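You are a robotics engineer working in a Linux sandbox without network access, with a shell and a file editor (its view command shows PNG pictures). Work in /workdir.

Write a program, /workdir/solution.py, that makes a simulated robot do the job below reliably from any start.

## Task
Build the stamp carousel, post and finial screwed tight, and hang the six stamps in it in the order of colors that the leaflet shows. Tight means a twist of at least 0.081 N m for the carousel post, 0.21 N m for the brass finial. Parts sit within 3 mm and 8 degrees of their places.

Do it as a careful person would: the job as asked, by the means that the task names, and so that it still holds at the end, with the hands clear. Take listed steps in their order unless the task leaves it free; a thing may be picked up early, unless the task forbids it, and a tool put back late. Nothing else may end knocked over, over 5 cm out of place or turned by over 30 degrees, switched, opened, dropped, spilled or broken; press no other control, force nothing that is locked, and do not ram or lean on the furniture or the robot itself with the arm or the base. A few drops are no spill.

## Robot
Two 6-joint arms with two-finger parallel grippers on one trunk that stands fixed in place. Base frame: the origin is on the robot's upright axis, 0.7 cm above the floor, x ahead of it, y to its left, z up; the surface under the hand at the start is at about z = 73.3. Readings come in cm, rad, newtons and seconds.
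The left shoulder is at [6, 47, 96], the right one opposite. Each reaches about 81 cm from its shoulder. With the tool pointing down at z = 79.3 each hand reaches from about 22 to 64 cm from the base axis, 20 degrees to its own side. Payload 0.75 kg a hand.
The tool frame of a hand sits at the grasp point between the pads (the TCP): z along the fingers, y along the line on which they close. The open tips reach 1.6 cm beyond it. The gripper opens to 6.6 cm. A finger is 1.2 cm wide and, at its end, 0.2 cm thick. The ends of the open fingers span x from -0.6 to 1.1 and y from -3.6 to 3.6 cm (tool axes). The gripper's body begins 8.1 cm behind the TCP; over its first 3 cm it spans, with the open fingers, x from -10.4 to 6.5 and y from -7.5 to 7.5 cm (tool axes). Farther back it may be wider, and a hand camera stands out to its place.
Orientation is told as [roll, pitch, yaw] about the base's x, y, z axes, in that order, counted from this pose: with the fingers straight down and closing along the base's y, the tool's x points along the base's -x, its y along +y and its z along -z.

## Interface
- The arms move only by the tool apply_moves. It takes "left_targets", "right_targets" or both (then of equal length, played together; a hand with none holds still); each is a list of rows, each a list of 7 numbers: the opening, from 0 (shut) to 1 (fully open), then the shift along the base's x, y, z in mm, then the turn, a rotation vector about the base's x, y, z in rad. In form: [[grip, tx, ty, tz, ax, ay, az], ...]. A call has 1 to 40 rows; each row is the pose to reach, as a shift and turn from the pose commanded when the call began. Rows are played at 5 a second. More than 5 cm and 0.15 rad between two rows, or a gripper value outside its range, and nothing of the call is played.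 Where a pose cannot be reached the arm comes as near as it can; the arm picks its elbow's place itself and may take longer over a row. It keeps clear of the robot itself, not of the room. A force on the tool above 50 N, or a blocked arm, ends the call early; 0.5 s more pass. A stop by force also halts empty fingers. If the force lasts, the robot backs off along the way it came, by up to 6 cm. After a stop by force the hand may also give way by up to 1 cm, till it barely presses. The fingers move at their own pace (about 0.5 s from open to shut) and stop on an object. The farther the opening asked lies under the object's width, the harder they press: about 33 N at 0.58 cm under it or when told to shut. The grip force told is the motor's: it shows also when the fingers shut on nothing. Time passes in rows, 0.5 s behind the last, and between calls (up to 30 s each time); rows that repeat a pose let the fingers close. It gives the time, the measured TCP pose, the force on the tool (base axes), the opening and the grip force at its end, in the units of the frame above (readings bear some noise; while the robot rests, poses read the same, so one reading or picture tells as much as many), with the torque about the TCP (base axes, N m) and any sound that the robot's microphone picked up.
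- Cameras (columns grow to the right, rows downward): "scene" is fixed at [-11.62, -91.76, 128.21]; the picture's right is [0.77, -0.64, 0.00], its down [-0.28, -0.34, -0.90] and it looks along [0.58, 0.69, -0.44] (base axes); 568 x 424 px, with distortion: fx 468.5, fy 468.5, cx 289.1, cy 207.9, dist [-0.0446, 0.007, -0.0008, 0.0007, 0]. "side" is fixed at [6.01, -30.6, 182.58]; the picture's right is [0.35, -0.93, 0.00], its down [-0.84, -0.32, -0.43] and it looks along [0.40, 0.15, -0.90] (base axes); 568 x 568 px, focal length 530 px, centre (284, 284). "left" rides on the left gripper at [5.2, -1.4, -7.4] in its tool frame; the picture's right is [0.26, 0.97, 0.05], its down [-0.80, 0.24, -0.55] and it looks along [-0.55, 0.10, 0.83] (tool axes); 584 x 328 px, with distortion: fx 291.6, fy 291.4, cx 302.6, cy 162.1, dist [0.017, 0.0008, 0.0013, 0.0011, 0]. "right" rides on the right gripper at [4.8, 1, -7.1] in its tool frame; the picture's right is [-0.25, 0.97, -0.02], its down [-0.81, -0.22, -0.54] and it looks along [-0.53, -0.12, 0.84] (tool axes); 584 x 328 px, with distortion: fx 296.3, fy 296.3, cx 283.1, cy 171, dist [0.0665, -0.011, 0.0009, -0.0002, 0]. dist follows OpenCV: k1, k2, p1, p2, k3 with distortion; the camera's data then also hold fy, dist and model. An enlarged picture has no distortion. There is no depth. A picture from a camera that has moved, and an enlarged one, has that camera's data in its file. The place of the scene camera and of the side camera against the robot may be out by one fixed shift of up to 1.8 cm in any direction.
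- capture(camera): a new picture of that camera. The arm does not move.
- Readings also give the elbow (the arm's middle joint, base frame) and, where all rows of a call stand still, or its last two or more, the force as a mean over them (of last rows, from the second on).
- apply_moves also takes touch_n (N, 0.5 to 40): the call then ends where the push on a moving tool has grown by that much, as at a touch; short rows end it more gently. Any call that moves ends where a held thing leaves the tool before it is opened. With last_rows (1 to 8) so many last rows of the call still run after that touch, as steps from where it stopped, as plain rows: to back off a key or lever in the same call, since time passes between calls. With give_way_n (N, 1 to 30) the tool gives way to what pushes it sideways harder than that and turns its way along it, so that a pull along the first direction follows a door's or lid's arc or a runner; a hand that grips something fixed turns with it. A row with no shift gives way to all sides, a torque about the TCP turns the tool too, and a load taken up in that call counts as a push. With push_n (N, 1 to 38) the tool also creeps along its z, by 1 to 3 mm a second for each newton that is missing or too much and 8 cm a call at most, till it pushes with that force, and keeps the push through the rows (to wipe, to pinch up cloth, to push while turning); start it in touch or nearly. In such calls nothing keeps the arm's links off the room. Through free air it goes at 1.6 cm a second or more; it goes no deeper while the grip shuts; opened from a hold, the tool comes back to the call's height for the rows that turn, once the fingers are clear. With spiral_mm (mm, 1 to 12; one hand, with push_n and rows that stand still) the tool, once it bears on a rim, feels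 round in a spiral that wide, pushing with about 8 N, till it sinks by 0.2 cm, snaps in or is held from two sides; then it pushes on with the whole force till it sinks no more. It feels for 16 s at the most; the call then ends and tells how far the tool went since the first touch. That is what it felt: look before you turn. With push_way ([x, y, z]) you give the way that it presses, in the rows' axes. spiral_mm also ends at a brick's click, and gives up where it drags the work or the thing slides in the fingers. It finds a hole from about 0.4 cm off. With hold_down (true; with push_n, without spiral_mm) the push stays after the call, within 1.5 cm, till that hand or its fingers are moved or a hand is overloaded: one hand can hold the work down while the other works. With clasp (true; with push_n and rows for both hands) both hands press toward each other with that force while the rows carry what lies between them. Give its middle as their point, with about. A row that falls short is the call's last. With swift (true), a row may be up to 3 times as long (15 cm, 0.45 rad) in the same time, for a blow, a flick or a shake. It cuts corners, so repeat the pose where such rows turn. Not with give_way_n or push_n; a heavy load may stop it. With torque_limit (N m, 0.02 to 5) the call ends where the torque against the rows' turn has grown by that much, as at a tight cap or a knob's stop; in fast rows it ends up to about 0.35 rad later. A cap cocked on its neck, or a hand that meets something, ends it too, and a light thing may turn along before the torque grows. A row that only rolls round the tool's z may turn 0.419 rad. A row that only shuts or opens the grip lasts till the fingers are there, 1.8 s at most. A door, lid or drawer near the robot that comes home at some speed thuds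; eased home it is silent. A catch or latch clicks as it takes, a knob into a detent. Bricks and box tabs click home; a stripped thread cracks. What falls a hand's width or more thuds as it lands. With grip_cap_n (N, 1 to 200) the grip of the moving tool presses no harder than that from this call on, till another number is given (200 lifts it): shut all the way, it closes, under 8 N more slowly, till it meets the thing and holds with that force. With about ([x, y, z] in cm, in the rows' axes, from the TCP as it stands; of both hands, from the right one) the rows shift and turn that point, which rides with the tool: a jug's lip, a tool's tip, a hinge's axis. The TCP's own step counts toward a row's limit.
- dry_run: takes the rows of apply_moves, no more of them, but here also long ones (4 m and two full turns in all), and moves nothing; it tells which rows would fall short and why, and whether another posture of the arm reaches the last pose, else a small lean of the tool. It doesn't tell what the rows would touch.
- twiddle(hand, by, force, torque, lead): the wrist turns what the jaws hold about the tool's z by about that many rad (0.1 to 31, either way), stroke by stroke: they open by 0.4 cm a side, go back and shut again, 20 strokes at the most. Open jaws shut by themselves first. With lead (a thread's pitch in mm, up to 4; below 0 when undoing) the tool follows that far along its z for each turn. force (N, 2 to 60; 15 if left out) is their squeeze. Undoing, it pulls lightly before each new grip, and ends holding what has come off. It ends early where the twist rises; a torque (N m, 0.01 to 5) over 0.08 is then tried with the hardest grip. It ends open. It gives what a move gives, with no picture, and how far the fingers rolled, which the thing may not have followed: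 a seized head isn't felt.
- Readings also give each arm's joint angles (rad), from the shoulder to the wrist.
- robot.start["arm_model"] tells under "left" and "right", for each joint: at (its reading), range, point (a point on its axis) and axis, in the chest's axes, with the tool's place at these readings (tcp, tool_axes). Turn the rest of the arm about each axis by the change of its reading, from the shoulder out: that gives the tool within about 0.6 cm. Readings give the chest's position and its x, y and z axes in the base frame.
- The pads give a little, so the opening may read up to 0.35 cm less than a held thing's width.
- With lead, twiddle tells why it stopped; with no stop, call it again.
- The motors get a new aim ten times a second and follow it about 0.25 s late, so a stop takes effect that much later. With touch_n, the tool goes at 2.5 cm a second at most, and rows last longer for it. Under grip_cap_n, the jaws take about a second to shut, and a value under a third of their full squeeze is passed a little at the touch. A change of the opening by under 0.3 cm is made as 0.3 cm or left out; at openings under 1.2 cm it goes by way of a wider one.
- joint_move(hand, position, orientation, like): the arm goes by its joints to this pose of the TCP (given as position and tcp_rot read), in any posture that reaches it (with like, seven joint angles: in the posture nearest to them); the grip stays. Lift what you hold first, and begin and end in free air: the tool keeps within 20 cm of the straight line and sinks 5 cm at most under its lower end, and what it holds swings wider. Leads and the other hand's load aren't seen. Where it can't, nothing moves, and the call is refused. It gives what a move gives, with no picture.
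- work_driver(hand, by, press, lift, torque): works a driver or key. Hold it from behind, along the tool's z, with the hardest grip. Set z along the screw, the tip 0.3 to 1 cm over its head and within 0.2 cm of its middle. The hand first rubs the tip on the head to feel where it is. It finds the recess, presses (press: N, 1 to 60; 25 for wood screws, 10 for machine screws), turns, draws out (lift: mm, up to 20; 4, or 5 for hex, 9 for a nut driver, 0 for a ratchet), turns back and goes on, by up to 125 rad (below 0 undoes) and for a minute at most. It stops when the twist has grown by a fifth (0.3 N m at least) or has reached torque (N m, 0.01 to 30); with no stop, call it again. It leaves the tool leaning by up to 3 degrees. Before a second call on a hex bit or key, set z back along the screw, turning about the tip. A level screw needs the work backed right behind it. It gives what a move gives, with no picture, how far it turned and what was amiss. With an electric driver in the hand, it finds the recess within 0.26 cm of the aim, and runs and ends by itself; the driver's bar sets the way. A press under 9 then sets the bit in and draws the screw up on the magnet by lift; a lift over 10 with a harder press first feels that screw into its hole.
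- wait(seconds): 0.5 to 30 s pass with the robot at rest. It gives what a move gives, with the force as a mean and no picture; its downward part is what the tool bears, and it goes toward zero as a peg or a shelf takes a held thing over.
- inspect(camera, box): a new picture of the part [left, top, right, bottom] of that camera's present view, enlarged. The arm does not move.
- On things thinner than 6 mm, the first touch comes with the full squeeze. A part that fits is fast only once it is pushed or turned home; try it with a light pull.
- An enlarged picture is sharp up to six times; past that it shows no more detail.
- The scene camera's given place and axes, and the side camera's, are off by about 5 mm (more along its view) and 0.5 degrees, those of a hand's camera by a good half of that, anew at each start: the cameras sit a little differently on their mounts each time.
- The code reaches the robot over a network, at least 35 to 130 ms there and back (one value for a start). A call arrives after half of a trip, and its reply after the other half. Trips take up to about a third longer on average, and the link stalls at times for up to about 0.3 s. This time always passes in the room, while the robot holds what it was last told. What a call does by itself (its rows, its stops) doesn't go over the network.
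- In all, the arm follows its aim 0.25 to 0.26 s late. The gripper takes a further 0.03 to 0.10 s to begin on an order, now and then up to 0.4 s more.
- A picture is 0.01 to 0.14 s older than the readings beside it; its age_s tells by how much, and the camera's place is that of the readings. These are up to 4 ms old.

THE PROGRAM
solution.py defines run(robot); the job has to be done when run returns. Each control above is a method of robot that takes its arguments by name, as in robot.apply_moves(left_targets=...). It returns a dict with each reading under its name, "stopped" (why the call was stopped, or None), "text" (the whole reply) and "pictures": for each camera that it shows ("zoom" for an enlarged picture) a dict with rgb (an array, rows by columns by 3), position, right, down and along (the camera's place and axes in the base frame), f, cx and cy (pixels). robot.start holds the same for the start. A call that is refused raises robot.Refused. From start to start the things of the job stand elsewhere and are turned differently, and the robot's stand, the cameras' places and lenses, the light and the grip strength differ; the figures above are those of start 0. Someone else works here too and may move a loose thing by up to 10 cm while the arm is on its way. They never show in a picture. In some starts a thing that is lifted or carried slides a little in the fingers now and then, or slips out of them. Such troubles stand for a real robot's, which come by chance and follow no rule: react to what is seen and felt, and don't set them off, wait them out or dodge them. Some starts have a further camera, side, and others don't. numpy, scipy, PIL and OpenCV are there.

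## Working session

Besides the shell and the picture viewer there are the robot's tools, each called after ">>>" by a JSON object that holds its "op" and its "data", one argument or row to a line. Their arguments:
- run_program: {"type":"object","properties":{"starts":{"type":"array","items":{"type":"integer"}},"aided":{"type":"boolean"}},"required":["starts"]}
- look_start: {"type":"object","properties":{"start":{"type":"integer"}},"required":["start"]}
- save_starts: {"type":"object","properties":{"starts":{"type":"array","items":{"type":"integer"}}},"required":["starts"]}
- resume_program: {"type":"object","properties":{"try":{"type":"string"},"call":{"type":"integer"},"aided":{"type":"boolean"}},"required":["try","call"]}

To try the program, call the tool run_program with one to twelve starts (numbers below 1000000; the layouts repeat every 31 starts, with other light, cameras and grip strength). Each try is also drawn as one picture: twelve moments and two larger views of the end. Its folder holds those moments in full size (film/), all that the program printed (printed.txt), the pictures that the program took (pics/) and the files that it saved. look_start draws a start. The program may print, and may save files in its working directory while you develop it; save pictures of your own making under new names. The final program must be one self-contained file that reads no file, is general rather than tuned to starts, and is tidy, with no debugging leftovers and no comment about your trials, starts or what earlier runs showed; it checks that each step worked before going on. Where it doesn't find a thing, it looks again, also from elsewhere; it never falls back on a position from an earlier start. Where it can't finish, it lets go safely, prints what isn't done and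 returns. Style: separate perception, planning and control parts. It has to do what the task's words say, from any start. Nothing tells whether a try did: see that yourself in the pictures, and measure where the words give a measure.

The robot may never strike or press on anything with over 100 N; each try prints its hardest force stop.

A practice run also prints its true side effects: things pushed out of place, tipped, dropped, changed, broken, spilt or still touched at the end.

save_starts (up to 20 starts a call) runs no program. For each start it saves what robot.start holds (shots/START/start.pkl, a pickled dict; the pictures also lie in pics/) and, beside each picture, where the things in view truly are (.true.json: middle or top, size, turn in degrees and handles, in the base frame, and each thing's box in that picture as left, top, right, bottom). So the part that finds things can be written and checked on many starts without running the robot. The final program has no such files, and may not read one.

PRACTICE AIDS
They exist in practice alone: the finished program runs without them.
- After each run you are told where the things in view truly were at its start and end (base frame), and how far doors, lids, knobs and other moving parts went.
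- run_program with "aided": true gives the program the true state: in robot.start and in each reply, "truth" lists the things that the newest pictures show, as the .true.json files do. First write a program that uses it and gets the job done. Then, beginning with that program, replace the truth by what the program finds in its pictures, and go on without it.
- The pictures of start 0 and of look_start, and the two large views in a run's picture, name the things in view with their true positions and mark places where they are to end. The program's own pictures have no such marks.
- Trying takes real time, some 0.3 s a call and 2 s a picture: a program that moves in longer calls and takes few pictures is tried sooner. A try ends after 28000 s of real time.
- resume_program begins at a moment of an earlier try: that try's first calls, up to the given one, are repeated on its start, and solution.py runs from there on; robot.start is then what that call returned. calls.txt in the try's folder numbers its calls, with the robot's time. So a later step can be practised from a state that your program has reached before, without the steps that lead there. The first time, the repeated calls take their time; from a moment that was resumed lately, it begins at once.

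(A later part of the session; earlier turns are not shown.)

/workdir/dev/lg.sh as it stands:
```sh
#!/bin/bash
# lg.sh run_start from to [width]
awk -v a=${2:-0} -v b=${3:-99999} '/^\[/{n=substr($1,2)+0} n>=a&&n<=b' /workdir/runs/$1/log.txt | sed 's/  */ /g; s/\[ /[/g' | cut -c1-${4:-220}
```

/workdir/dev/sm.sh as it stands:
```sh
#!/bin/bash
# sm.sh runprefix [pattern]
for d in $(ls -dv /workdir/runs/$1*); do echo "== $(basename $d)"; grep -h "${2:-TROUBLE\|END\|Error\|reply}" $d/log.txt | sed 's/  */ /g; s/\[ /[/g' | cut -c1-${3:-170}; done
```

```bash
cd /workdir/dev && ./sm.sh 041 "TROUBLE\|Error\|SITS\|VERDICT" 150 | head -120
```

```text
== 041_start22
[589] SITS True [-0.1 0.8 -0.9] [-0. -0.1 -0.4] TRUE tan 0.5 rad 0.6 dz -1.5 yaw 0 tilt 0
[629] SITS True [0.1 1.1 -1. ] [-0. -0.1 0.2] TRUE tan 1.0 rad 0.5 dz -1.5 yaw -0 tilt 0
[668] SITS True [-0.2 0.6 -0.7] [-0. -0.1 1. ] TRUE tan 0.4 rad 0.1 dz -1.5 yaw 0 tilt 0
[704] SITS True [-0.4 -0.5 -0.3] [-0.1 0.3 -0.4] TRUE tan -0.4 rad 0.1 dz -1.5 yaw -1 tilt 0
[736] SITS True [-0.2 0.2 -0.5] [-0. -0.1 -0.2] TRUE tan -1.0 rad 0.5 dz -1.5 yaw -1 tilt 0
[775] SITS True [0.2 0.1 -0.1] [-0.1 -0.1 0. ] TRUE tan 0.4 rad 0.1 dz -1.5 yaw 0 tilt 0
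[787] SITS True [-0.3 0.3 -0.9] [-0. 0. -0.5] TRUE tan 0.5 rad 0.6 dz -1.5 yaw 0 tilt 0
[787] SITS True [0. -0. -1.] [-0. 0. 0.3] TRUE tan 1.0 rad 0.5 dz -1.5 yaw -0 tilt 0
[787] SITS True [0.6 -0.4 -0.7] [-0. 0. 0.6] TRUE tan 0.4 rad 0.1 dz -1.5 yaw 0 tilt 0
[787] SITS True [-0.9 -1. -0.3] [0. 0. -0.4] TRUE tan -0.4 rad 0.1 dz -1.5 yaw -1 tilt 0
[787] SITS True [0.4 0. -0.5] [-0. -0. -0.2] TRUE tan -1.0 rad 0.5 dz -1.5 yaw -1 tilt 0
[787] SITS True [-0.2 -0.6 -0.2] [-0. 0. -0.1] TRUE tan 0.4 rad 0.1 dz -1.5 yaw 0 tilt 0
[791] VERDICT worst mm/yaw/tilt [1.1 1. 0. ] order [1 1 1 1 1]
== 041_start24
[685] SITS True [0.1 0. -1.6] [-0. -0.2 -0.2] TRUE tan -0.0 rad 0.3 dz -1.4 yaw -1 tilt 0
[744] SITS True [-0.1 -0.6 -1. ] [0. -0. 1.] TRUE tan 0.5 rad 0.7 dz -1.4 yaw 1 tilt 0
[779] SITS True [0.5 0. -0.4] [0.3 -0.1 1.8] TRUE tan 0.5 rad 0.2 dz -1.4 yaw -1 tilt 0
[820] SITS True [0.1 0.3 -1.3] [0.3 0.2 -0.5] TRUE tan -0.0 rad 0.3 dz -1.4 yaw 1 tilt 0
[853] SITS True [-0.1 0. 0.4] [-0.2 -0.1 -0. ] TRUE tan -0.9 rad 0.2 dz -1.4 yaw 0 tilt 0
[887] SITS True [0.4 0.5 -0.4] [-0. 0. -0.2] TRUE tan -0.1 rad 1.0 dz -1.4 yaw 1 tilt 0
[899] SITS True [0. 0.5 -1.6] [-0. 0. -0.3] TRUE tan -0.0 rad 0.3 dz -1.4 yaw -1 tilt 0
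[899] SITS True [-0.3 0.6 -0.8] [-0. 0. 1.] TRUE tan 0.5 rad 0.7 dz -1.4 yaw 1 tilt 0
[899] SITS True [0.2 -0.6 -0.7] [-0. -0. 1.9] TRUE tan 0.5 rad 0.2 dz -1.4 yaw -1 tilt 0
[899] SITS True [0. -0.3 -1.5] [-0. 0. -0.5] TRUE tan -0.0 rad 0.3 dz -1.4 yaw 1 tilt 0
[899] SITS True [-0.1 -1.1 0.3] [-0. 0. -0.] TRUE tan -0.9 rad 0.2 dz -1.4 yaw 0 tilt 0
[899] SITS True [0.3 0.3 -0.7] [-0. 0. -0.3] TRUE tan -0.1 rad 1.0 dz -1.4 yaw 1 tilt 0
[903] VERDICT worst mm/yaw/tilt [1. 1. 0.] order [1 1 1 1 1]
== 041_start25
[441] TROUBLE the finial is not where it was seen
[745] SITS True [0.8 0.4 -1.4] [0. -0.1 1.1] TRUE tan -0.1 rad 1.0 dz -1.5 yaw 7 tilt 0
[807] SITS True [-0. 0.2 -0.6] [-0. -0.2 0.7] TRUE tan -0.0 rad 0.9 dz -1.5 yaw -2 tilt 0
[871] SITS True [0.3 0.1 -0.6] [-0.2 -0.1 -1. ] TRUE tan 0.1 rad 1.0 dz -1.5 yaw -6 tilt 0
[911] SITS True [0.4 -0.2 -0.6] [0.1 -0. -5.4] TRUE tan 0.6 rad -0.2 dz -1.5 yaw 0 tilt 0
[947] SITS True [0.3 -0.3 0.2] [-0.3 -0. -0.5] TRUE tan 1.4 rad -0.5 dz -1.5 yaw -1 tilt 0
[988] SITS True [1. 0.9 -1. ] [-0.3 -0.1 -1. ] TRUE tan 1.0 rad 1.3 dz -1.5 yaw -1 tilt 0
[1000] SITS True [0.1 0.3 -1.4] [0. -0. 1.3] TRUE tan -0.1 rad 1.0 dz -1.5 yaw 7 tilt 0
[1000] SITS True [0.4 0.2 -0.6] [0. 0. 0.4] TRUE tan -0.0 rad 0.9 dz -1.5 yaw -2 tilt 0
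[1000] SITS True [0.6 0.3 -0.8] [-0. 0. -1.2] TRUE tan 0.1 rad 1.0 dz -1.5 yaw -6 tilt 0
[1000] SITS True [0.4 -0.1 -1. ] [0. 0. -5.9] TRUE tan 0.6 rad -0.2 dz -1.5 yaw 0 tilt 0
[1000] SITS True [0.2 -0.7 0.2] [0. 0. -0.5] TRUE tan 0.7 rad -1.2 dz -1.5 yaw -1 tilt 0
[1000] SITS True [0.8 0.6 -1.3] [0. 0. -0.6] TRUE tan 1.0 rad 1.3 dz -1.5 yaw -1 tilt 0
[1004] VERDICT worst mm/yaw/tilt [1.6 7. 0. ] order [1 1 1 1 1]
== 041_start26
[555] SITS True [0.3 0.5 -0.6] [-0.1 -0.2 -0.5] TRUE tan -0.1 rad 1.4 dz -1.4 yaw -2 tilt 0
[598] SITS True [-0.4 0.4 -1.1] [-0. 0.3 -0.1] TRUE tan 0.2 rad 0.3 dz -1.4 yaw 1 tilt 0
[633] SITS True [-0.1 -0.3 -0.2] [0. -0.2 -0.2] TRUE tan -1.3 rad -0.3 dz -1.4 yaw 0 tilt 0
[675] SITS True [1. 0.8 0.3] [-0.1 0.2 -0.1] TRUE tan 0.5 rad -0.3 dz -1.4 yaw -1 tilt 0
[709] SITS True [0. -0. 0.5] [-0.2 -0.2 -0.5] TRUE tan 0.2 rad 0.3 dz -1.4 yaw 0 tilt 0
[746] SITS True [-0.4 0.7 -0. ] [-0.1 -0.3 0.5] TRUE tan -0.4 rad 0.8 dz -1.4 yaw 1 tilt 0
[758] SITS True [0.2 0.6 -0.7] [0. -0. -0.5] TRUE tan -1.0 rad 1.4 dz -1.4 yaw -1 tilt 0
[758] SITS True [0.2 0. -1.2] [0. -0. 0.1] TRUE tan 0.2 rad 0.3 dz -1.4 yaw 1 tilt 0
[758] SITS True [0.2 -0.1 -0.4] [0. -0. -0.2] TRUE tan -1.3 rad -0.3 dz -1.4 yaw 0 tilt 0
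[758] SITS True [0.4 -0.6 -0.1] [0. 0. 0.5] TRUE tan 0.5 rad -0.3 dz -1.4 yaw -1 tilt 0
[758] SITS True [-0.1 -0.7 0.4] [0. 0. -0.5] TRUE tan 0.2 rad 0.3 dz -1.4 yaw 0 tilt 0
[758] SITS True [0.2 -0. -0.3] [0. 0. 0.1] TRUE tan -0.4 rad 0.8 dz -1.4 yaw 1 tilt 0
[762] VERDICT worst mm/yaw/tilt [1.7 1. 0. ] order [1 1 1 1 1]
== 041_start27
[658] SITS True [0.3 -0.5 -0.7] [0.2 -0.1 -0.6] TRUE tan -1.2 rad -0.1 dz -1.4 yaw 0 tilt 0
[717] SITS True [-0.5 0.3 -0.1] [0.1 -0.5 -0.6] TRUE tan -1.4 rad 0.4 dz -1.4 yaw 0 tilt 0
[778] SITS True [0. 0.2 0.4] [0.3 -0.2 0.1] TRUE tan -0.7 rad 0.2 dz -1.4 yaw 0 tilt 0
[820] SITS True [0.7 0.5 0.2] [-0.1 -0.1 -1. ] TRUE tan 0.2 rad 0.2 dz -1.4 yaw -1 tilt 0
[855] SITS True [0.2 -0.5 -0.2] [0. 0.1 -0.3] TRUE tan -0.1 rad -0.5 dz -1.4 yaw 0 tilt 0
[894] SITS True [-0.4 -0.4 -0.5] [-0.2 0.1 0. ] TRUE tan 0.4 rad 0.4 dz -1.4 yaw 0 tilt 0
[906] SITS True [-0.8 -0.4 -0.7] [-0. -0. -0.4] TRUE tan 0.1 rad 0.5 dz -1.4 yaw -1 tilt 0
[906] SITS True [-0.6 -0.4 -0.1] [-0. -0. -0.4] TRUE tan 0.1 rad 0.2 dz -1.4 yaw -1 tilt 0
[906] SITS True [-0.5 -0.7 0.2] [-0. -0. 0.3] TRUE tan 0.6 rad -0.6 dz -1.4 yaw -1 tilt 0
[906] SITS True [0.7 -0.4 -0.1] [-0. -0. -0.8] TRUE tan 1.1 rad 0.2 dz -1.4 yaw -2 tilt 0
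[906] SITS True [-0.2 -0.3 -0.2] [-0. -0. -0.1] TRUE tan 0.8 rad -0.5 dz -1.4 yaw -1 tilt 0
[906] SITS True [-1.2 -0.6 -0.7] [-0. -0. -0.] TRUE tan 0.4 rad 0.4 dz -1.4 yaw 0 tilt 0
[910] VERDICT worst mm/yaw/tilt [1.1 2. 0. ] order [1 1 1 1 1]
== 041_start28
[335] TROUBLE the right arm stopped: stopped in row 6 (right hand): the held thing left the tool; the commanded pose is now the measured one
[705] SITS True [-0.7 0.5 -0.5] [-0.2 -0.2 0.5] TRUE tan -0.7 rad 1.0 dz -1.5 yaw 1 tilt 0
[719] TROUBLE the right arm stopped: stopped in row 6 (right hand): the held thing left the tool; the commanded pose is now the measured one
[804] SITS True [0.5 -0. 0.1] [0.5 -0.1 -0.2] TRUE tan -0.4 rad 0.0 dz -1.5 yaw 1 tilt 0
[863] SITS True [-0.6 -0.1 -0.8] [0.3 0.2 -0.5] TRUE tan -0.5 rad -0.4 dz -1.5 yaw 0 tilt 0
[898] SITS True [-0.3 -0.2 -0.7] [-0.1 -0. 0. ] TRUE tan -0.1 rad -0.2 dz -1.5 yaw -1 tilt 0
[936] SITS True [0.1 -0.5 -0.4] [-0.3 -0.1 -0.6] TRUE tan 0.3 rad -0.7 dz -1.5 yaw 0 tilt 0
[968] SITS True [-0.2 -0.2 -1.4] [-0.2 -0.2 1.1] TRUE tan 0.5 rad -0.2 dz -1.5 yaw 0 tilt 0
[980] SITS True [-0.1 -0.8 -0.6] [-0. 0. 0.3] TRUE tan 0.2 rad 0.7 dz -1.5 yaw 1 tilt 0
[980] SITS True [0.1 -0.7 -0.1] [0. 0. -0.1] TRUE tan -0.4 rad 0.0 dz -1.5 yaw 0 tilt 0
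[980] SITS True [0.3 -0.4 -1.1] [-0. 0. -0.6] TRUE tan -0.5 rad -0.4 dz -1.5 yaw 0 tilt 0
[980] SITS True [-0.3 0.4 -1. ] [-0. -0. -0.2] TRUE tan -0.1 rad -0.2 dz -1.5 yaw -1 tilt 0
[980] SITS True [0.3 -0.8 -0.4] [-0. -0. -0.4] TRUE tan 0.3 rad -0.7 dz -1.5 yaw 0 tilt 0
[980] SITS True [-0.3 -0.4 -1.5] [-0. 0. 0.9] TRUE tan 0.5 rad -0.2 dz -1.5 yaw 0 tilt 0
[984] VERDICT worst mm/yaw/tilt [0.8 1. 0. ] order [1 1 1 1 1]
== 041_start29
[998] SITS True [-0.5 0.4 -1.9] [0.1 -0.3 0.3] TRUE tan 0.1 rad 0.3 dz -1.4 yaw 1 tilt 0
[1034] SITS True [-0.2 1.3 -0.6] [0.1 -0.5 0.5] TRUE tan -0.4 rad 2.5 dz -1.4 yaw -1 tilt 0
[1073] SITS True [-0.1 -0.3 -0.8] [-0.2 -0.3 0.6] TRUE tan -0.9 rad 0.3 dz -1.4 yaw 1 tilt 0
[1131] SITS True [0.8 -0.6 0.5] [0.1 -0.1 -0.2] TRUE tan -0.3 rad -0.6 dz -1.4 yaw 0 tilt 0
[1166] SITS True [0.4 0.3 -0.1] [0.2 0.2 -0.2] TRUE tan 0.3 rad 0.3 dz -1.4 yaw 0 tilt 0
[1202] SITS True [0.9 0.1 -1. ] [-0.2 -0.2 -1. ] TRUE tan 0.4 rad -0.5 dz -1.4 yaw 0 tilt 0
[1214] SITS True [-0.8 0.2 -2. ] [-0. -0. 0.3] TRUE tan 0.1 rad 0.3 dz -1.4 yaw 1 tilt 0
[1214] SITS True [-0.8 1.3 -0.5] [-0. -0. 0.5] TRUE tan -0.4 rad 2.5 dz -1.4 yaw -1 tilt 0
[1214] SITS True [-0.2 -0.1 -0.8] [-0. -0. 0.7] TRUE tan -0.9 rad 0.3 dz -1.4 yaw 1 tilt 0
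[1214] SITS True [0.6 -0.6 0.3] [0. 0. -0.] TRUE tan -0.3 rad -0.6 dz -1.4 yaw 0 tilt 0
[1214] SITS True [0.9 0.2 -0.2] [-0. 0. -0.2] TRUE tan 0.3 rad 0.3 dz -1.4 yaw 0 tilt 0
[1214] SITS True [1.8 -0.2 -1.3] [0. 0. -0.8] TRUE tan 0.4 rad -0.5 dz -1.4 yaw 0 tilt 0
[1218] VERDICT worst mm/yaw/tilt [2.5 1. 0. ] order [1 1 1 1 1]
== 041_start35
[539] SITS True [0.4 -0.5 -1.3] [0.1 -0.3 -0.3] TRUE tan -1.0 rad 1.0 dz -1.5 yaw 1 tilt 0
[576] SITS True [-0.5 -0.5 -1.1] [0.3 0.1 -0.3] TRUE tan -1.4 rad 0.4 dz -1.5 yaw 1 tilt 0
[611] SITS True [1.3 0.4 -0.8] [0.1 0.1 0.1] TRUE tan -0.6 rad 0.4 dz -1.5 yaw 2 tilt 0
[654] SITS True [-0.1 0.2 -1.4] [0.3 -0.1 0.2] TRUE tan 0.4 rad -0.7 dz -1.5 yaw 0 tilt 0
[687] SITS True [0.5 0.4 0.1] [-0.3 0. -0.1] TRUE tan -0.0 rad 0.1 dz -1.5 yaw 0 tilt 0
[721] SITS True [-0.2 0.4 -0.1] [-0.1 -0.2 0.2] TRUE tan 0.4 rad 0.4 dz -1.5 yaw 1 tilt 0
[733] SITS True [0.2 0.5 -1.3] [-0. 0. -0.2] TRUE tan -1.0 rad 1.0 dz -1.5 yaw 1 tilt 0
[733] SITS True [-0.6 0.1 -1.1] [-0. -0. -0.5] TRUE tan -1.4 rad 0.4 dz -1.5 yaw 1 tilt 0
[733] SITS True [0.5 -0.1 -0.8] [-0. -0. 0.2] TRUE tan -0.6 rad 0.4 dz -1.5 yaw 2 tilt 0
[733] SITS True [-0.1 -0.2 -1.6] [0. 0. 0.3] TRUE tan 0.4 rad -0.7 dz -1.5 yaw 0 tilt 0
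[733] SITS True [0.3 -0.4 -0.2] [-0. -0. -0.2] TRUE tan -0.0 rad 0.1 dz -1.5 yaw 0 tilt 0
[733] SITS True [0.2 -0.3 -0.3] [-0. 0. 0.2] TRUE tan 0.4 rad 0.4 dz -1.5 yaw 1 tilt 0
[737] VERDICT worst mm/yaw/tilt [1.5 2. 0. ] order [1 1 1 1 1]
== 041_start36
[833] SITS True [0.2 0.5 -1.2] [-0. -0.2 0.6] TRUE tan 1.2 rad 0.4 dz -1.5 yaw 0 tilt 0
[875] SITS True [0.5 0.4 -0.2] [-0.1 -0.3 0.9] TRUE tan 0.6 rad 1.0 dz -1.5 yaw 0 tilt 0
[940] SITS True [-0.4 0.1 0.1] [0.1 -0. -0.4] TRUE tan 0.1 rad 1.2 dz -1.5 yaw -1 tilt 0
[970] TROUBLE the black stamp is not where it was seen
```

```bash
cd /workdir/dev && cat src/60_skills.py
```

```text
# ======================================================================================
# Control: joining the parts
# ======================================================================================

def search_pattern(*radii):
    """No shift, then rings of level shifts."""
    return [np.zeros(3)] + [radius * heading(angle) for ring, radius in enumerate(radii, 1)
                            for angle in np.arange(6 * ring) * np.pi / 3 / ring]


class Screwing:
    """Screws the post onto the foot, or the finial onto the post, stroke by stroke."""

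    FIRST_ROLL, STROKE = -2.4, 4.7
    PRESS, HARD_PRESSES = 3.0, (7.0, 12.0, 18.0, 18.0)
    RISE, RESERVE = 0.06, 0.075     # N m: the twist that shows that a part is down, and what is added to be sure

    def __init__(self, hand, name):
        self.hand, self.arm, self.scene = hand, hand.arm, hand.scene
        self.name, self.screw = name, SCREWS[name]
        self.drag, self.angle = [], 0.0

    def _over_stud(self, shift):
        """The pose of the load with its mouth at a shift from the top of the stud, and the wrist wound back."""
        mouth = self.scene.stud_top(self.name) + shift
        return make_pose(mouth, pointing_down(self.arm.kinematics, mouth, self.FIRST_ROLL) @ self.hand.load.pose)

    def _look_at_both(self, views, level):
        views.append(self.hand.look(level))
        self.scene.measure_carousel(views[-2:], level)
        load = self.hand.load
        if lean(load.pose, -UP) > 0.1 or norm(load.level(0)[:2]) > 0.45:
            raise Trouble(f"{load} sits askew in the fingers")

    def start(self):
        """Sets the load on the stud and turns it until the thread has centred it and draws it down."""
        hand, views = self.hand, []
        hand.travel(hand.tool_for(self._over_stud(4 * UP)))
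        self._look_at_both(views, 0.4)
        hand.carry(self._over_stud(1.0 * UP))
        self._look_at_both(views, 0.2)
        for attempt in range(4):
            hand.carry(self._over_stud(0.3 * UP * (attempt == 0)), 0.2, touching=attempt > 0)
            hand.align(self._over_stud(0.3 * UP * (attempt == 0)))
            hand.require(self.arm.bear(self.PRESS + 2))
            if self._catches(0.18 + 0.04 * attempt):
                hand.require(self.arm.bear(0))
                hand.let_go()
                self.scene.mount(self.name)
                return
            hand.require(self.arm.roll(-self.STROKE - 0.4))
            self.angle = 0.0
        raise Trouble(f"the thread of {hand.load} does not catch")

    def _catches(self, play):
        height = self.arm.pose[2, 3]
        self._turn(1.2)
        sinking = height - self.arm.pose[2, 3]
        try:
            self._look_at_both([], 0.2)
        except Trouble:
            if not self.hand.grips(self.hand.load):
                raise
            return False
        mouth = self.hand.held.level(0) - self.scene.stud_top(self.name)
        return sinking > 0.025 and norm(mouth[:2]) < play + 0.2 * (mouth[2] < -0.2)

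    def finish(self):
        """Runs the part down until the twist rises, and tightens it."""
        hand, presses = self.hand, list(self.HARD_PRESSES)
        while presses:
            turns_left = self.screw.turns - (self.angle + self.STROKE) / (2 * np.pi)
            self._grip_anew(self.FIRST_ROLL, self.screw.off_axis, self.screw.grip_force)
            hand.require(self.arm.bear(self.PRESS))
            seated = self._turn(0.3, watchful=True) if turns_left < 1.2 else self._turn(1.2)
            self._ease_and_open()
            if seated or turns_left < -0.5:
                twist = self._tighten(presses[0])
                if twist > self.screw.tight + (self.RESERVE if len(presses) > 2 else 0.02):
                    return
                if twist > self.RISE or turns_left < -3:
                    presses.pop(0)
        raise Trouble(f"the {self.name} does not get tight")

    def return_to_work(self):
        """Brings the open fingers over the part, whose thread has caught before."""
        thing = self.scene.things[self.name]
        self.hand.open(opening_for(thing))
        self.hand.travel(pointing_down(self.arm.kinematics, thing.level(thing.shape.height) + 4 * UP, self.FIRST_ROLL))
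        self.scene.measure(self.name, [self.hand.look()], freedom(0.5, 0.3))

    def turn_carousel(self, angle):
        """Turns the whole carousel clockwise by its tight finial, for a stroke at most."""
        self.return_to_work()
        self._grip_anew(self.FIRST_ROLL, self.screw.off_axis, 200)
        count = int(np.ceil(min(angle, self.STROKE) / 0.8))
        for step in [min(angle, self.STROKE) / count] * count:
            self.hand.require(self.arm.bear(0) or self.arm.roll(step, 0.1))
            disc = self.scene.things["disc"]
            self.scene.put(disc.at(turned(disc.pose, -step * UP)))
            self.scene.measure_carousel([self.hand.look()], 0.4)
        self._ease_and_open()
        self.hand.back_off()
        self.scene.measure_carousel([self.hand.look()], 0.4)

    def _grip_anew(self, roll, off_axis, force):
        hand, arm = self.hand, self.arm
        hand.require(arm.roll(roll - arm.posture[5] * arm.kinematics.mirror))
        thing = self.scene.measure(self.name, [hand.look()], freedom(0.25, 0.12))
        tool = (pointing_down(arm.kinematics, thing.level(self.screw.tips) + TIPS * UP, roll)
                @ make_pose([-off_axis, 0, 0]))
        if norm((tool - arm.pose)[:3, 3]) > 0.5:
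            hand.move(tool, 0.3)
        arm.settle(tool, TIPS * UP, 0.1, 0.15)
        hand.shut_on(thing, force)

    def _ease_and_open(self):
        self.hand.require(self.arm.bear(0))
        self.hand.open(opening_for(self.scene.things[self.name]))

    def _turn(self, step, watchful=False):
        """Rolls for a stroke. Returns True if it stopped because the twist rose over what free turning takes."""
        count = int(np.ceil(self.STROKE / step))
        for _ in range(count):
            self.hand.require(self.arm.roll(self.STROKE / count))
            self.angle += self.STROKE / count
            if watchful and self._twist(1) > self.RISE - 0.01 and self._twist(4) > self.RISE:
                return True
            self.drag.append(self.arm.twist())
        return False

    def _twist(self, readings):
        return self.arm.twist(readings) - np.median(self.drag)

    def _tighten(self, press):
        """Twists with the hardest grip, leaning on the part so that the foot stays. Returns the twist reached."""
        self._grip_anew(0.0, PAD_MIDDLE, 200)
        self.hand.require(self.arm.bear(press))
        wanted, twists = self.screw.tight + self.RESERVE, []
        while len(twists) < 25 and max(twists, default=0) <= wanted:
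            self.hand.require(self.arm.roll(0.02))
            twists.append(self._twist(4 if self._twist(1) > wanted - 0.02 else 1))
        self._ease_and_open()
        return twists[-1] if twists[-1] > wanted else np.mean(twists[-10:])


def views_all_round(hand, name, height):
    """Pictures from over the top of a thing, with the wrist rolled by thirds of a turn."""
    thing, views = hand.scene.things[name], []
    for roll in (-2.1, 0.0, 2.1):
        hand.travel(pointing_down(hand.arm.kinematics, thing.level(thing.shape.height) + height * UP, roll))
        views.append(hand.look())
    return views


def measure_post(hand):
    """Takes the mean of where the post is seen from all round, which evens out the camera's errors."""
    posts = [hand.scene.measure("post", [view], freedom(0.25, 0.1)) for view in views_all_round(hand, "post", 3.2)]
    hand.scene.put(posts[0].at(make_pose(np.mean([post.level(0) for post in posts], axis=0), posts[0].pose)))


def find_post(hand):
    """Feels for the top of the post with the bore of the disc that is in the fingers."""
    top, axis = hand.scene.things["post"].level(SHAPES["post"].height), hand.load.pose[:3, 2]

    def over_post(shift):
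        return make_pose(top + shift, straightened(hand.held).pose)

    for shift in search_pattern(0.2, 0.4):
        hand.carry(over_post(shift + 1.0 * UP))
        hand.look(0.25)
        if lean(hand.load.pose, axis) > 0.45:
            break
        hand.carry(over_post(shift + 0.3 * UP), 0.2)
        hand.align(over_post(shift + 0.3 * UP))
        hand.carry(over_post(shift - 0.65 * UP), 0.1, touching=True)
        if hand.held.level(0)[2] < top[2] - 0.25:
            return
    raise Trouble("the disc does not find the post")


def lower_disc(hand):
    """Slides the disc down the post onto the shoulder, and wiggles it to and fro where it sticks."""
    shoulder, start = hand.scene.things["post"].level(POST_SHOULDER)[2], straightened(hand.held).pose
    height, wiggles = start[2, 3], 0
    while height > shoulder - 0.55 and wiggles < 24:
        aside = min(0.1 * np.sqrt(wiggles), 0.3) * heading(2.6 * wiggles)
        hand.carry(shifted(start, aside + (height - 0.65 - start[2, 3]) * UP), 0.1, touching=True)
        before, height = height, hand.held.level(0)[2]
        if height > before - 0.15:
            wiggles += 1
            if height < shoulder + 0.5:
                hand.require(hand.arm.bear(0))
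                hand.let_go()
                hand.scene.mount("disc")
                return hand.back_off()
    raise Trouble("the disc does not come to rest on the post's shoulder")


class Hanging:
    """Leads a stamp's neck through a slot of the disc and lets the knob down on the seat."""

    def __init__(self, hand, number):
        self.hand, self.scene, self.number = hand, hand.scene, number

    @staticmethod
    def way_out(seat):
        """Shifts from a seat: up, out of the slot, and clear of the disc."""
        return [0.7 * UP, 2.8 * seat[:3, 1] + 0.7 * UP, 3.8 * seat[:3, 1] + 3.5 * UP]

    def _seat(self, shift=np.zeros(3)):
        return shifted(self.scene.seat_for(self.hand.held, self.number), shift)

    def _stage(self, number):
        return self._seat(self.way_out(self.scene.seat(self.number))[number])

    def bring(self, goal):
        """Brings the load from afar to the mouth of its slot; `goal` tells which way round."""
        hand, scene = self.hand, self.scene
        views = [hand.look_at("disc", hand.tool_for(goal))]
        scene.measure_carousel(views, 0.5)
        hand.travel(hand.tool_for(self._stage(2)))
        hand.carry(self._stage(1))
        scene.measure_carousel(views + [hand.look()], 0.2)
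        hand.align(self._stage(1), KNOB_UNDERSIDE, 0.1)

    def lead_out(self):
        for stage in range(3):
            self.hand.carry(self._stage(stage), 0.15, touching=True)

    def let_down(self):
        """Leads the load along the slot, sets it on its seat, and sees from farther off how it sits."""
        hand, scene, name = self.hand, self.scene, self.hand.load.name
        try:
            hand.carry(self._stage(0), 0.12, touching=True)
            view = hand.look()
            if share_in_sight(view, scene.things["disc"], scene.others("disc")) > 0.08:
                scene.measure_carousel([view], 0.15)
            if norm((hand.held.level(KNOB_UNDERSIDE) - self._seat()[:3, 3])[:2]) > 0.9:
                raise Trouble(f"{hand.load} does not go into its slot")
            hand.align(self._seat(0.3 * UP), KNOB_UNDERSIDE, 0.07)
        except Trouble:
            if hand.grips(hand.load):
                self.lead_out()
            raise
        hand.carry(self._seat(), 0.1, touching=True)
        tool = hand.arm.pose
        hand.let_go()
        views = [hand.look()]
        hand.back_off()
        for sight in ("disc", name):
            views.append(hand.look_at(sight, tool))
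            scene.measure_carousel(views, 0.2)
            scene.measure(name, views, freedom(0.15, 0.1, yaw=0.06))
            if scene.sits_well(name, self.number):
                return scene.mount(name)
        raise Trouble(f"{scene.things[name]} does not sit well")
```

```bash
cd /workdir/dev && ./lg.sh 041_start25 680 750 170 | grep -v "move err\|go \(left\|right\)" | head -70; ls /workdir/runs/041_start25 /workdir/runs/041_start25/film
```

```text
[680] fit q0.73 s1.0 finial p[39.05 -7.76 88.08] lean[-0. 0.] yaw-77 s1.017 d [-2.1 -0.9 0.7] vsT [0 -2 2] Tyaw -24 tilt 0
[681] settle True 1 [-0.8 0.3 0.7]
[682] shut -0.09 right p[39.33 -7.42 90.05] lean[0.51 0.63] F[-5.4 -7. -0.3] M[0.24 0. -0.02] w2.72 g31
[683] bear 7.0 moved [0.4 0. -0.1] right p[39.37 -7.42 90.04] lean[0.67 0.73] F[-0.8 -1.4 11.3] M[0.36 -0.06 0.01] w2.72 g31
[701] bear 0 moved [0. -0. 0.] right p[39.37 -7.45 90.04] lean[0.64 0.62] F[2.4 3. -3.4] M[0.3 0.11 0.22] w2.72 g31
[702] turn 0.29964454870987023 moved [4.3 2.7 2. ] 18 19 25 29 28 32 28* 34 31* 40 33* [2.8 2.9 -4.1] foo[39.0, -7.6, 74.7]/-177/0 fin[39.0, -7.6, 88.9]/-32/0
[706] fit q0.39 s0.5 disc p[39.05 -7.69 86.32] lean[0. -0.] yaw30 s1.017 d [-0. 0.7 0.4] vsT [1 -1 0] Tyaw 75 tilt 0
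[706] fit q0.83 s0.5 disc p[39.03 -7.7 86.32] lean[0. -0.] yaw14 s1.017 d [-0.2 0.6 0.5] vsT [1 -1 0] Tyaw 75 tilt 0
[707] STEP hang the green stamp cpu 35
[707] HOP green left tilt 33 cost 3.6 [44.15 -6.38 82.36] True
[712] fit q0.67 s0.3 green p[56.09 26.73 73.61] lean[0. 0.] yaw7 s1.017 d [0.9 0.1 -0.2] vsT [2 0 -1] Tyaw 8 tilt 0
[716] fit q0.67 s0.9 green p[56.02 26.7 73.7 ] lean[0. 0.] yaw7 s1.017 d [-0.7 -0.3 0.9] vsT [1 0 0] Tyaw 8 tilt 0
[716] settle True 0 [0.5 0.7 -1.1]
[717] shut -0.13 left p[56.01 26.76 80.1 ] lean[31.62 3.87] F[-11.7 7.3 3.9] M[-0.27 -0.08 -0.09] w2.41 g31
[720] fit q0.51 s0.5 green p[56.07 26.92 78.59] lean[0.52 0.1 ] yaw8 s1.017 d [1.5 0.3 -0.6] vsT [2 0 -1] Tyaw 15 tilt 0
[720] fit q0.52 s0.5 green p[56.01 26.91 78.6 ] lean[1.02 0.25] yaw15 s1.017 d [1.2 0.3 -0.5] vsT [2 0 -1] Tyaw 15 tilt 0
[720] fit q0.50 s0.5 green p[56.08 26.91 78.58] lean[0.51 0.35] yaw8 s1.017 d [1.6 0.3 2.8] vsT [2 0 -1] Tyaw 15 tilt 0
[720] fit q0.53 s0.5 green p[56.06 26.9 78.58] lean[0.71 0.44] yaw8 s1.017 d [1.5 0.3 6.3] vsT [2 0 -1] Tyaw 15 tilt 0
[720] in hand [0.39 0.02 0.91] [-32.3 0.1 -47.3] w 2.41
[723] fit q0.57 s0.5 green p[44.08 5.65 92.45] lean[-0.05 0.5 ] yaw-75 s1.017 d [-0.2 0.5 0.6] vsT [2 0 0] Tyaw -68 tilt 1
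[723] fit q0.65 s0.5 green p[44.07 5.61 92.44] lean[0.24 1.1 ] yaw-69 s1.017 d [-0.2 0.4 0.5] vsT [2 0 -1] Tyaw -68 tilt 1
[723] fit q0.61 s0.5 green p[44.09 5.63 92.45] lean[-0.07 0.72] yaw-75 s1.017 d [-0.2 0.5 4.1] vsT [2 0 0] Tyaw -68 tilt 1
[723] fit q0.29 s0.4 green p[44.13 5.55 91.59] lean[-0.96 1.98] yaw-76 s1.017 d [-0.3 0.4 -1. ] vsT [2 0 -9] Tyaw -68 tilt 1
[723] in hand [0.43 -0.01 0.81] [-31.8 0. -47.6] w 2.41
[723] fit q0.85 s0.5 disc p[39.12 -7.39 86.37] lean[0. -0.] yaw15 s1.017 d [0.9 3.1 0.5] vsT [2 2 1] Tyaw 75 tilt 0
[727] fit q0.53 s0.5 green p[46.89 -5.25 82.97] lean[0.5 -0.51] yaw-75 s1.017 d [0.1 -0.3 -0.4] vsT [2 -1 0] Tyaw -67 tilt 0
[727] fit q0.54 s0.5 green p[46.86 -5.24 82.97] lean[0.86 -0.62] yaw-74 s1.017 d [0.1 -0.2 -0.4] vsT [2 -1 0] Tyaw -67 tilt 0
[727] fit q0.54 s0.5 green p[46.9 -5.26 82.95] lean[0.47 -0.65] yaw-75 s1.017 d [0.2 -0.5 3. ] vsT [2 -1 0] Tyaw -67 tilt 0
[727] fit q0.24 s0.4 green p[46.87 -5.25 82.21] lean[-0.19 -0.15] yaw-74 s1.017 d [-0.4 -0.1 -1. ] vsT [2 -1 -8] Tyaw -67 tilt 0
[727] in hand [0.41 0.01 0.87] [-32.2 0.2 -47.4] w 2.41
[727] fit q0.89 s0.6 disc p[39.13 -7.48 86.35] lean[0. -0.] yaw15 s1.017 d [0.1 -0.9 -0.2] vsT [2 1 1] Tyaw 75 tilt 0
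[729] settle True 2 [-0.8 -0.6 -0.7]
[732] fit q0.65 s0.2 green p[44.26 -5.97 83. ] lean[-0.29 -0.44] yaw-75 s1.017 d [-0.3 0.4 0.2] vsT [1 0 0] Tyaw -68 tilt 1
[732] in hand [0.43 -0.01 0.83] [-32.3 0. -47.3] w 2.41
[732] fit q0.74 s0.2 disc p[39.12 -7.48 86.36] lean[0. -0.] yaw15 s1.017 d [-0.2 -0. 0.1] vsT [2 1 1] Tyaw 75 tilt 0
[732] fit q0.59 s0.2 disc p[39.12 -7.49 86.36] lean[0. -0.] yaw-5 s1.017 d [0. -0. 0.] vsT [2 1 1] Tyaw 75 tilt 0
[732] fit q0.70 s0.1 disc p[39.12 -7.49 86.37] lean[0. -0.] yaw4 s1.017 d [-0. -0.1 0.1] vsT [2 1 1] Tyaw 75 tilt 0
[732] fit q0.42 s0.2 disc p[39.12 -7.49 86.37] lean[0. -0.] yaw28 s1.017 d [-0. -0.1 0.1] vsT [2 1 1] Tyaw 75 tilt 0
[732] fit q0.52 s0.2 disc p[39.11 -7.5 86.36] lean[0. -0.] yaw41 s1.017 d [-0. -0.2 0. ] vsT [2 1 1] Tyaw 75 tilt 0
[736] settle True 4 [0.3 -0.2 0.8]
[745] fit q0.76 s0.9 disc p[39.07 -7.51 86.34] lean[0. -0.] yaw15 s1.017 d [-0.4 -0.2 -0.2] vsT [2 1 1] Tyaw 75 tilt 0
[745] fit q0.50 s0.9 disc p[39.08 -7.51 86.32] lean[0. -0.] yaw-5 s1.017 d [0.1 -0. -0.2] vsT [2 1 0] Tyaw 75 tilt 0
[745] fit q0.51 s0.9 disc p[39.08 -7.51 86.33] lean[0. -0.] yaw4 s1.017 d [0.1 -0. -0.1] vsT [2 1 0] Tyaw 75 tilt 0
[745] fit q0.48 s0.9 disc p[39.08 -7.5 86.32] lean[0. -0.] yaw24 s1.017 d [0. 0. -0.2] vsT [2 1 0] Tyaw 75 tilt 0
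[745] fit q0.41 s1.0 disc p[39.09 -7.52 86.33] lean[0. -0.] yaw42 s1.017 d [0.1 -0.1 -0. ] vsT [2 1 0] Tyaw 75 tilt 0
[745] fit q0.73 s0.2 green p[44.24 -6.18 82.24] lean[-0.09 -0.02] yaw-74 s1.017 d [0.3 -0.9 -2. ] vsT [1 0 0] Tyaw -68 tilt 0
[745] SITS True [0.8 0.4 -1.4] [0. -0.1 1.1] TRUE tan -0.1 rad 1.0 dz -1.5 yaw 7 tilt 0
[746] STEP hang the yellow stamp cpu 36
[746] HOP yellow left tilt 33 cost 10.4 [54.4 -1.8 73.13] False
[749] fit q0.76 s0.3 yellow p[47.69 29.78 73.66] lean[0. 0.] yaw119 s1.017 d [1.3 -0.6 -0.8] vsT [2 1 0] Tyaw -61 tilt 0
/workdir/runs/041_start25:
calls.pkl
calls.txt
ck_1.pkl
ck_147.pkl
ck_395.pkl
ck_433.pkl
ck_707.pkl
ck_72.pkl
ck_746.pkl
ck_808.pkl
ck_872.pkl
ck_912.pkl
ck_948.pkl
ck_989.pkl
film
film.png
log.txt
pics
printed.txt
solution.py
views.pkl

/workdir/runs/041_start25/film:
00_0s.png
01_48s.png
02_89s.png
03_161s.png
04_229s.png
05_363s.png
06_502s.png
07_739s.png
08_863s.png
09_1066s.png
10_1244s.png
11_1409s.png
```

```bash
cd /workdir/dev && cat src/55_hand.py
```

```text
# ======================================================================================
# Control: taking, carrying and putting down
# ======================================================================================

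class Hand:
    """One arm at work in the scene. `load` is what it holds, posed in the tool's frame."""

    def __init__(self, arm):
        self.arm = arm
        self.scene = self.partner = self.load = self.view = None

    @property
    def held(self):
        return self.load.at(self.arm.pose @ self.load.pose)

    @property
    def empty(self):
        return self.arm.opening < 0.4

    def require(self, reason):
        """Raises if the robot ended a move early."""
        if reason:
            raise Trouble(f"the {self.arm.side} arm stopped: {reason}")

    def planner(self):
        other = self.partner.arm
        obstacles = np.vstack([self.scene.obstacles(), hand_points(other.kinematics, other.posture)])
        return Planner(self.arm.kinematics, obstacles, self.scene.table + BOARD_THICKNESS, self.arm.opening, self.load)

    def go(self, posture):
        """Takes a free way to a posture."""
        way = self.planner().route(self.arm.posture, posture)
        if way is None or self.arm.kinematics.slack(posture) < -0.1:
            raise Trouble(f"the {self.arm.side} arm has no free way")
        self.require(self.arm.sweep(way, 0.7 if self.load else 1.0))

    def travel(self, tool):
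        """Takes a free way to a tool pose, once the other arm has made room."""
        self.partner.rest()
        self.go(self.arm.kinematics.solve(tool))

    def rest(self):
        if norm(self.arm.posture - rest_posture(self.arm)) > 0.1:
            self.go(rest_posture(self.arm))

    def move(self, tool, pace=0.5, touching=False):
        self.require(self.arm.glide(tool, pace, touching=touching))
        self.require(not touching and norm((tool - self.arm.pose)[:3, 3]) > 1.2 and "something is in its way")

    def open(self, width):
        if abs(self.arm.grip * FULL_OPENING - width) > 0.1:
            self.require(self.arm.set_grip(width))

    def tool_for(self, pose):
        """The tool's pose that puts the load at a pose."""
        return pose @ inverse(self.load.pose)

    def carry(self, pose, pace=0.3, touching=False):
        self.move(self.tool_for(pose), pace, touching)

    def align(self, pose, height=0.0, level=0.06):
        """Brings the point of the load's axis at this height finely to where the pose has it."""
        self.arm.settle(self.tool_for(pose), self.load.level(height), level, 0.15)

    def grips(self, thing):
        return -0.6 < self.arm.opening - GRIPS[thing.kind].width * thing.scale < 0.35

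    def look(self, slip=0.15):
        """Takes a picture, and sees in it how the load now sits in the fingers."""
        view = self.view = self.arm.look()
        if self.load:
            if not self.grips(self.load):
                raise Trouble(f"{self.load} is not in the fingers")
            spread = np.array([slip, 0.08, slip, 0.015, GRIPS[self.load.kind].swing * slip, 0.25 * slip, 0])
            guess = self.load.at(view.tool @ self.load.pose)
            fit = refit(guess, [view], spread, self.scene.others(), view.tool, slipped(guess, view.tool))
            if not fit.convincing:
                raise Trouble(f"{self.load} is not seen in the fingers")
            self.load, view.carried = fit.thing.at(inverse(view.tool) @ fit.thing.pose), [fit.thing]
        return view

    def look_at(self, name, tool):
        """Takes a picture from a place near a tool pose where the fingers and the load hide little of a thing."""
        thing, others, kinematics = self.scene.things[name], self.scene.others(name), self.arm.kinematics
        self.partner.rest()
        planner, steps = self.planner(), np.linspace(-12, 12, 9)
        tools = [shifted(tool, shift) for shift in box(steps, steps, (3, 6, 10, 14))]
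        tools = [own for own in tools if planner.allows(kinematics.solve(own), 1.5)]
        if not tools:
            raise Trouble(f"there is no place to look at {thing} from")
        self.travel(max(tools, key=lambda own: min(share_in_sight(self.view.imagined(own), thing, others), 0.55)
                        - 0.015 * norm((own - tool)[:3, 3]) - 0.02 * bool(self.load) * self.scene.peril(own[:3, 3])))
        return self.look(0.3)

    def shut_on(self, thing, force=200):
        self.require(self.arm.set_grip(0.0, grip_cap_n=force))
        if not self.grips(thing):
            raise Trouble(f"the fingers missed {thing}")

    def seize(self, name):
        """Shuts the fingers on a thing that lies between them; from now on it is the load."""
        self.shut_on(self.scene.things[name])
        thing = self.scene.take(name)
        self.load = thing.at(inverse(self.arm.pose) @ thing.pose)
        self.load.pose[1, 3] -= self.load.level(GRIPS[thing.kind].height)[1]

    def approach(self, hop):
        """Brings the open fingers round a thing, looking at it twice on the way."""
        planned, views = self.scene.things[hop.name].pose, []

        def tool_as_seen(level, height):
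            views.append(self.look())
            thing = self.scene.measure(hop.name, views, freedom(level, height, 0.03 * (lean(planned) > 0.01), 0.05))
            if lean(thing.pose, planned[:3, 2]) > 0.3:
                raise Surprise(f"{thing} leans otherwise than it seemed to")
            return thing.pose @ hop.grasp

        self.arm.tried.append(planned @ hop.grasp)
        self.open(hop.opening)
        self.travel(backed(planned @ hop.grasp, HOVER))
        tool = tool_as_seen(0.5, 0.15)
        self.move(backed(tool, HOVER / 2))
        self.move(tool, 0.3)
        self.arm.settle(tool_as_seen(0.2, 0.2), TIPS * UP, 0.1, 0.12)

    def pick(self, hop):
        """Grips a thing and lifts it; it goes back if it is then not seen in the fingers."""
        self.approach(hop)
        self.seize(hop.name)
        down = self.arm.pose
        self.move(shifted(down, Transfer.LIFT[0]), 0.3)
        try:
            self.look(0.3)
        except Trouble:
            if not self.empty:
                self.set_on_ground(down)
            raise
        self._trim_camera()

    def _trim_camera(self):
        """The fingers hold the load right between them; if the picture says otherwise, the camera's seat is out."""
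        correction = np.array([0, -0.7, 0]) * np.clip(self.load.level(GRIPS[self.load.kind].height), -0.2, 0.2)
        self.arm.errors.values[6:9] += correction @ self.arm.mount[:3, :3]
        self.load.pose = shifted(self.load.pose, correction)

    def let_go(self):
        thing = self.scene.put(self.held)
        self.load = None
        self.open(opening_for(thing))

    def back_off(self):
        self.move(backed(self.arm.pose, HOVER / 2), 0.3, touching=True)
        self.move(backed(self.arm.pose, HOVER / 2))

    def set_on_ground(self, tool):
        """Lowers the load step by step until the ground bears it or the tool is just past a pose, and lets go."""
        start, goal = self.arm.pose, shifted(tool, -0.4 * UP)
        for pose in between(start, goal, np.linspace(0, 1, 2 + int(norm((goal - start)[:3, 3]) / 0.7))[1:]):
            self.move(pose, 0.15, touching=True)
            if self.arm.pose[2, 3] > pose[2, 3] + 0.4:
                break
        self.require(self.arm.bear(0))
        self.let_go()

    def put_down(self, pose):
        self.travel(self.tool_for(shifted(pose, Transfer.LIFT[0])))
        with contextlib.suppress(Trouble):
            self.look(0.3)
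            self.carry(shifted(pose, 1.4 * UP))
            self.align(shifted(pose, 0.9 * UP), level=0.3)
        self.set_on_ground(self.tool_for(pose))
        self.back_off()

    def slide_foot(self, hop, site):
        """Takes the heavy foot by its stud, right over the boss, and draws it along; eases it where it sticks."""
        self.approach(hop)
        foot = self.scene.things["foot"]
        self.move(shifted(self.arm.pose, -0.55 * UP), 0.1, touching=True)
        self.shut_on(foot)
        self.require(self.arm.bear(0))
        start, way, lift = self.arm.pose, (site - foot.level(0)) * [1, 1, 0], 0.05
        for length in np.linspace(0, norm(way) + 0.8, 2 + int(norm(way) / 1.5))[1:]:
            goal = shifted(start, length * unit(way) + lift * UP)
            self.move(goal, 0.3, touching=True)
            lag = norm((goal - self.arm.pose)[:2, 3])
            lift += 0.3 * (lag > 2.2)
            if lag > 4.5:
                break
        self.move(make_pose(self.arm.pose[:3, 3], start), 0.15, touching=True)
        self.open(hop.opening)
        self.scene.put(foot.at(shifted(foot.pose, (self.arm.pose - start)[:3, 3] * [1, 1, 0])))
        self.back_off()
        self.scene.measure_carousel([self.look()], 0.6)

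    def withdraw(self):
        """Gets clear of the work, and puts down what is still in the fingers unless that is fast."""
        self.arm.pause()
        if self.empty:
            self.load = None
        here = self.arm.pose
        if self.load and self.planner().clearance(self.arm.posture) < 1.5:
            self.move(shifted(here, 1.5 * UP), 0.2, touching=True)
            if self.arm.pose[2, 3] < here[2, 3] + 0.7:
                self.set_on_ground(here)
            else:
                self.move(shifted(here, 4 * UP), 0.3, touching=True)
        if self.load:
            self.put_down(Transfer(self.scene, [self.arm], self.held, inverse(self.load.pose)[None]).parking_pose())
        elif self.planner().clearance(self.arm.posture) < 1.5:
            if self.arm.grip == 0:
                self.open(self.arm.opening + FINGER_ROOM)
            self.back_off()
        self.rest()
```

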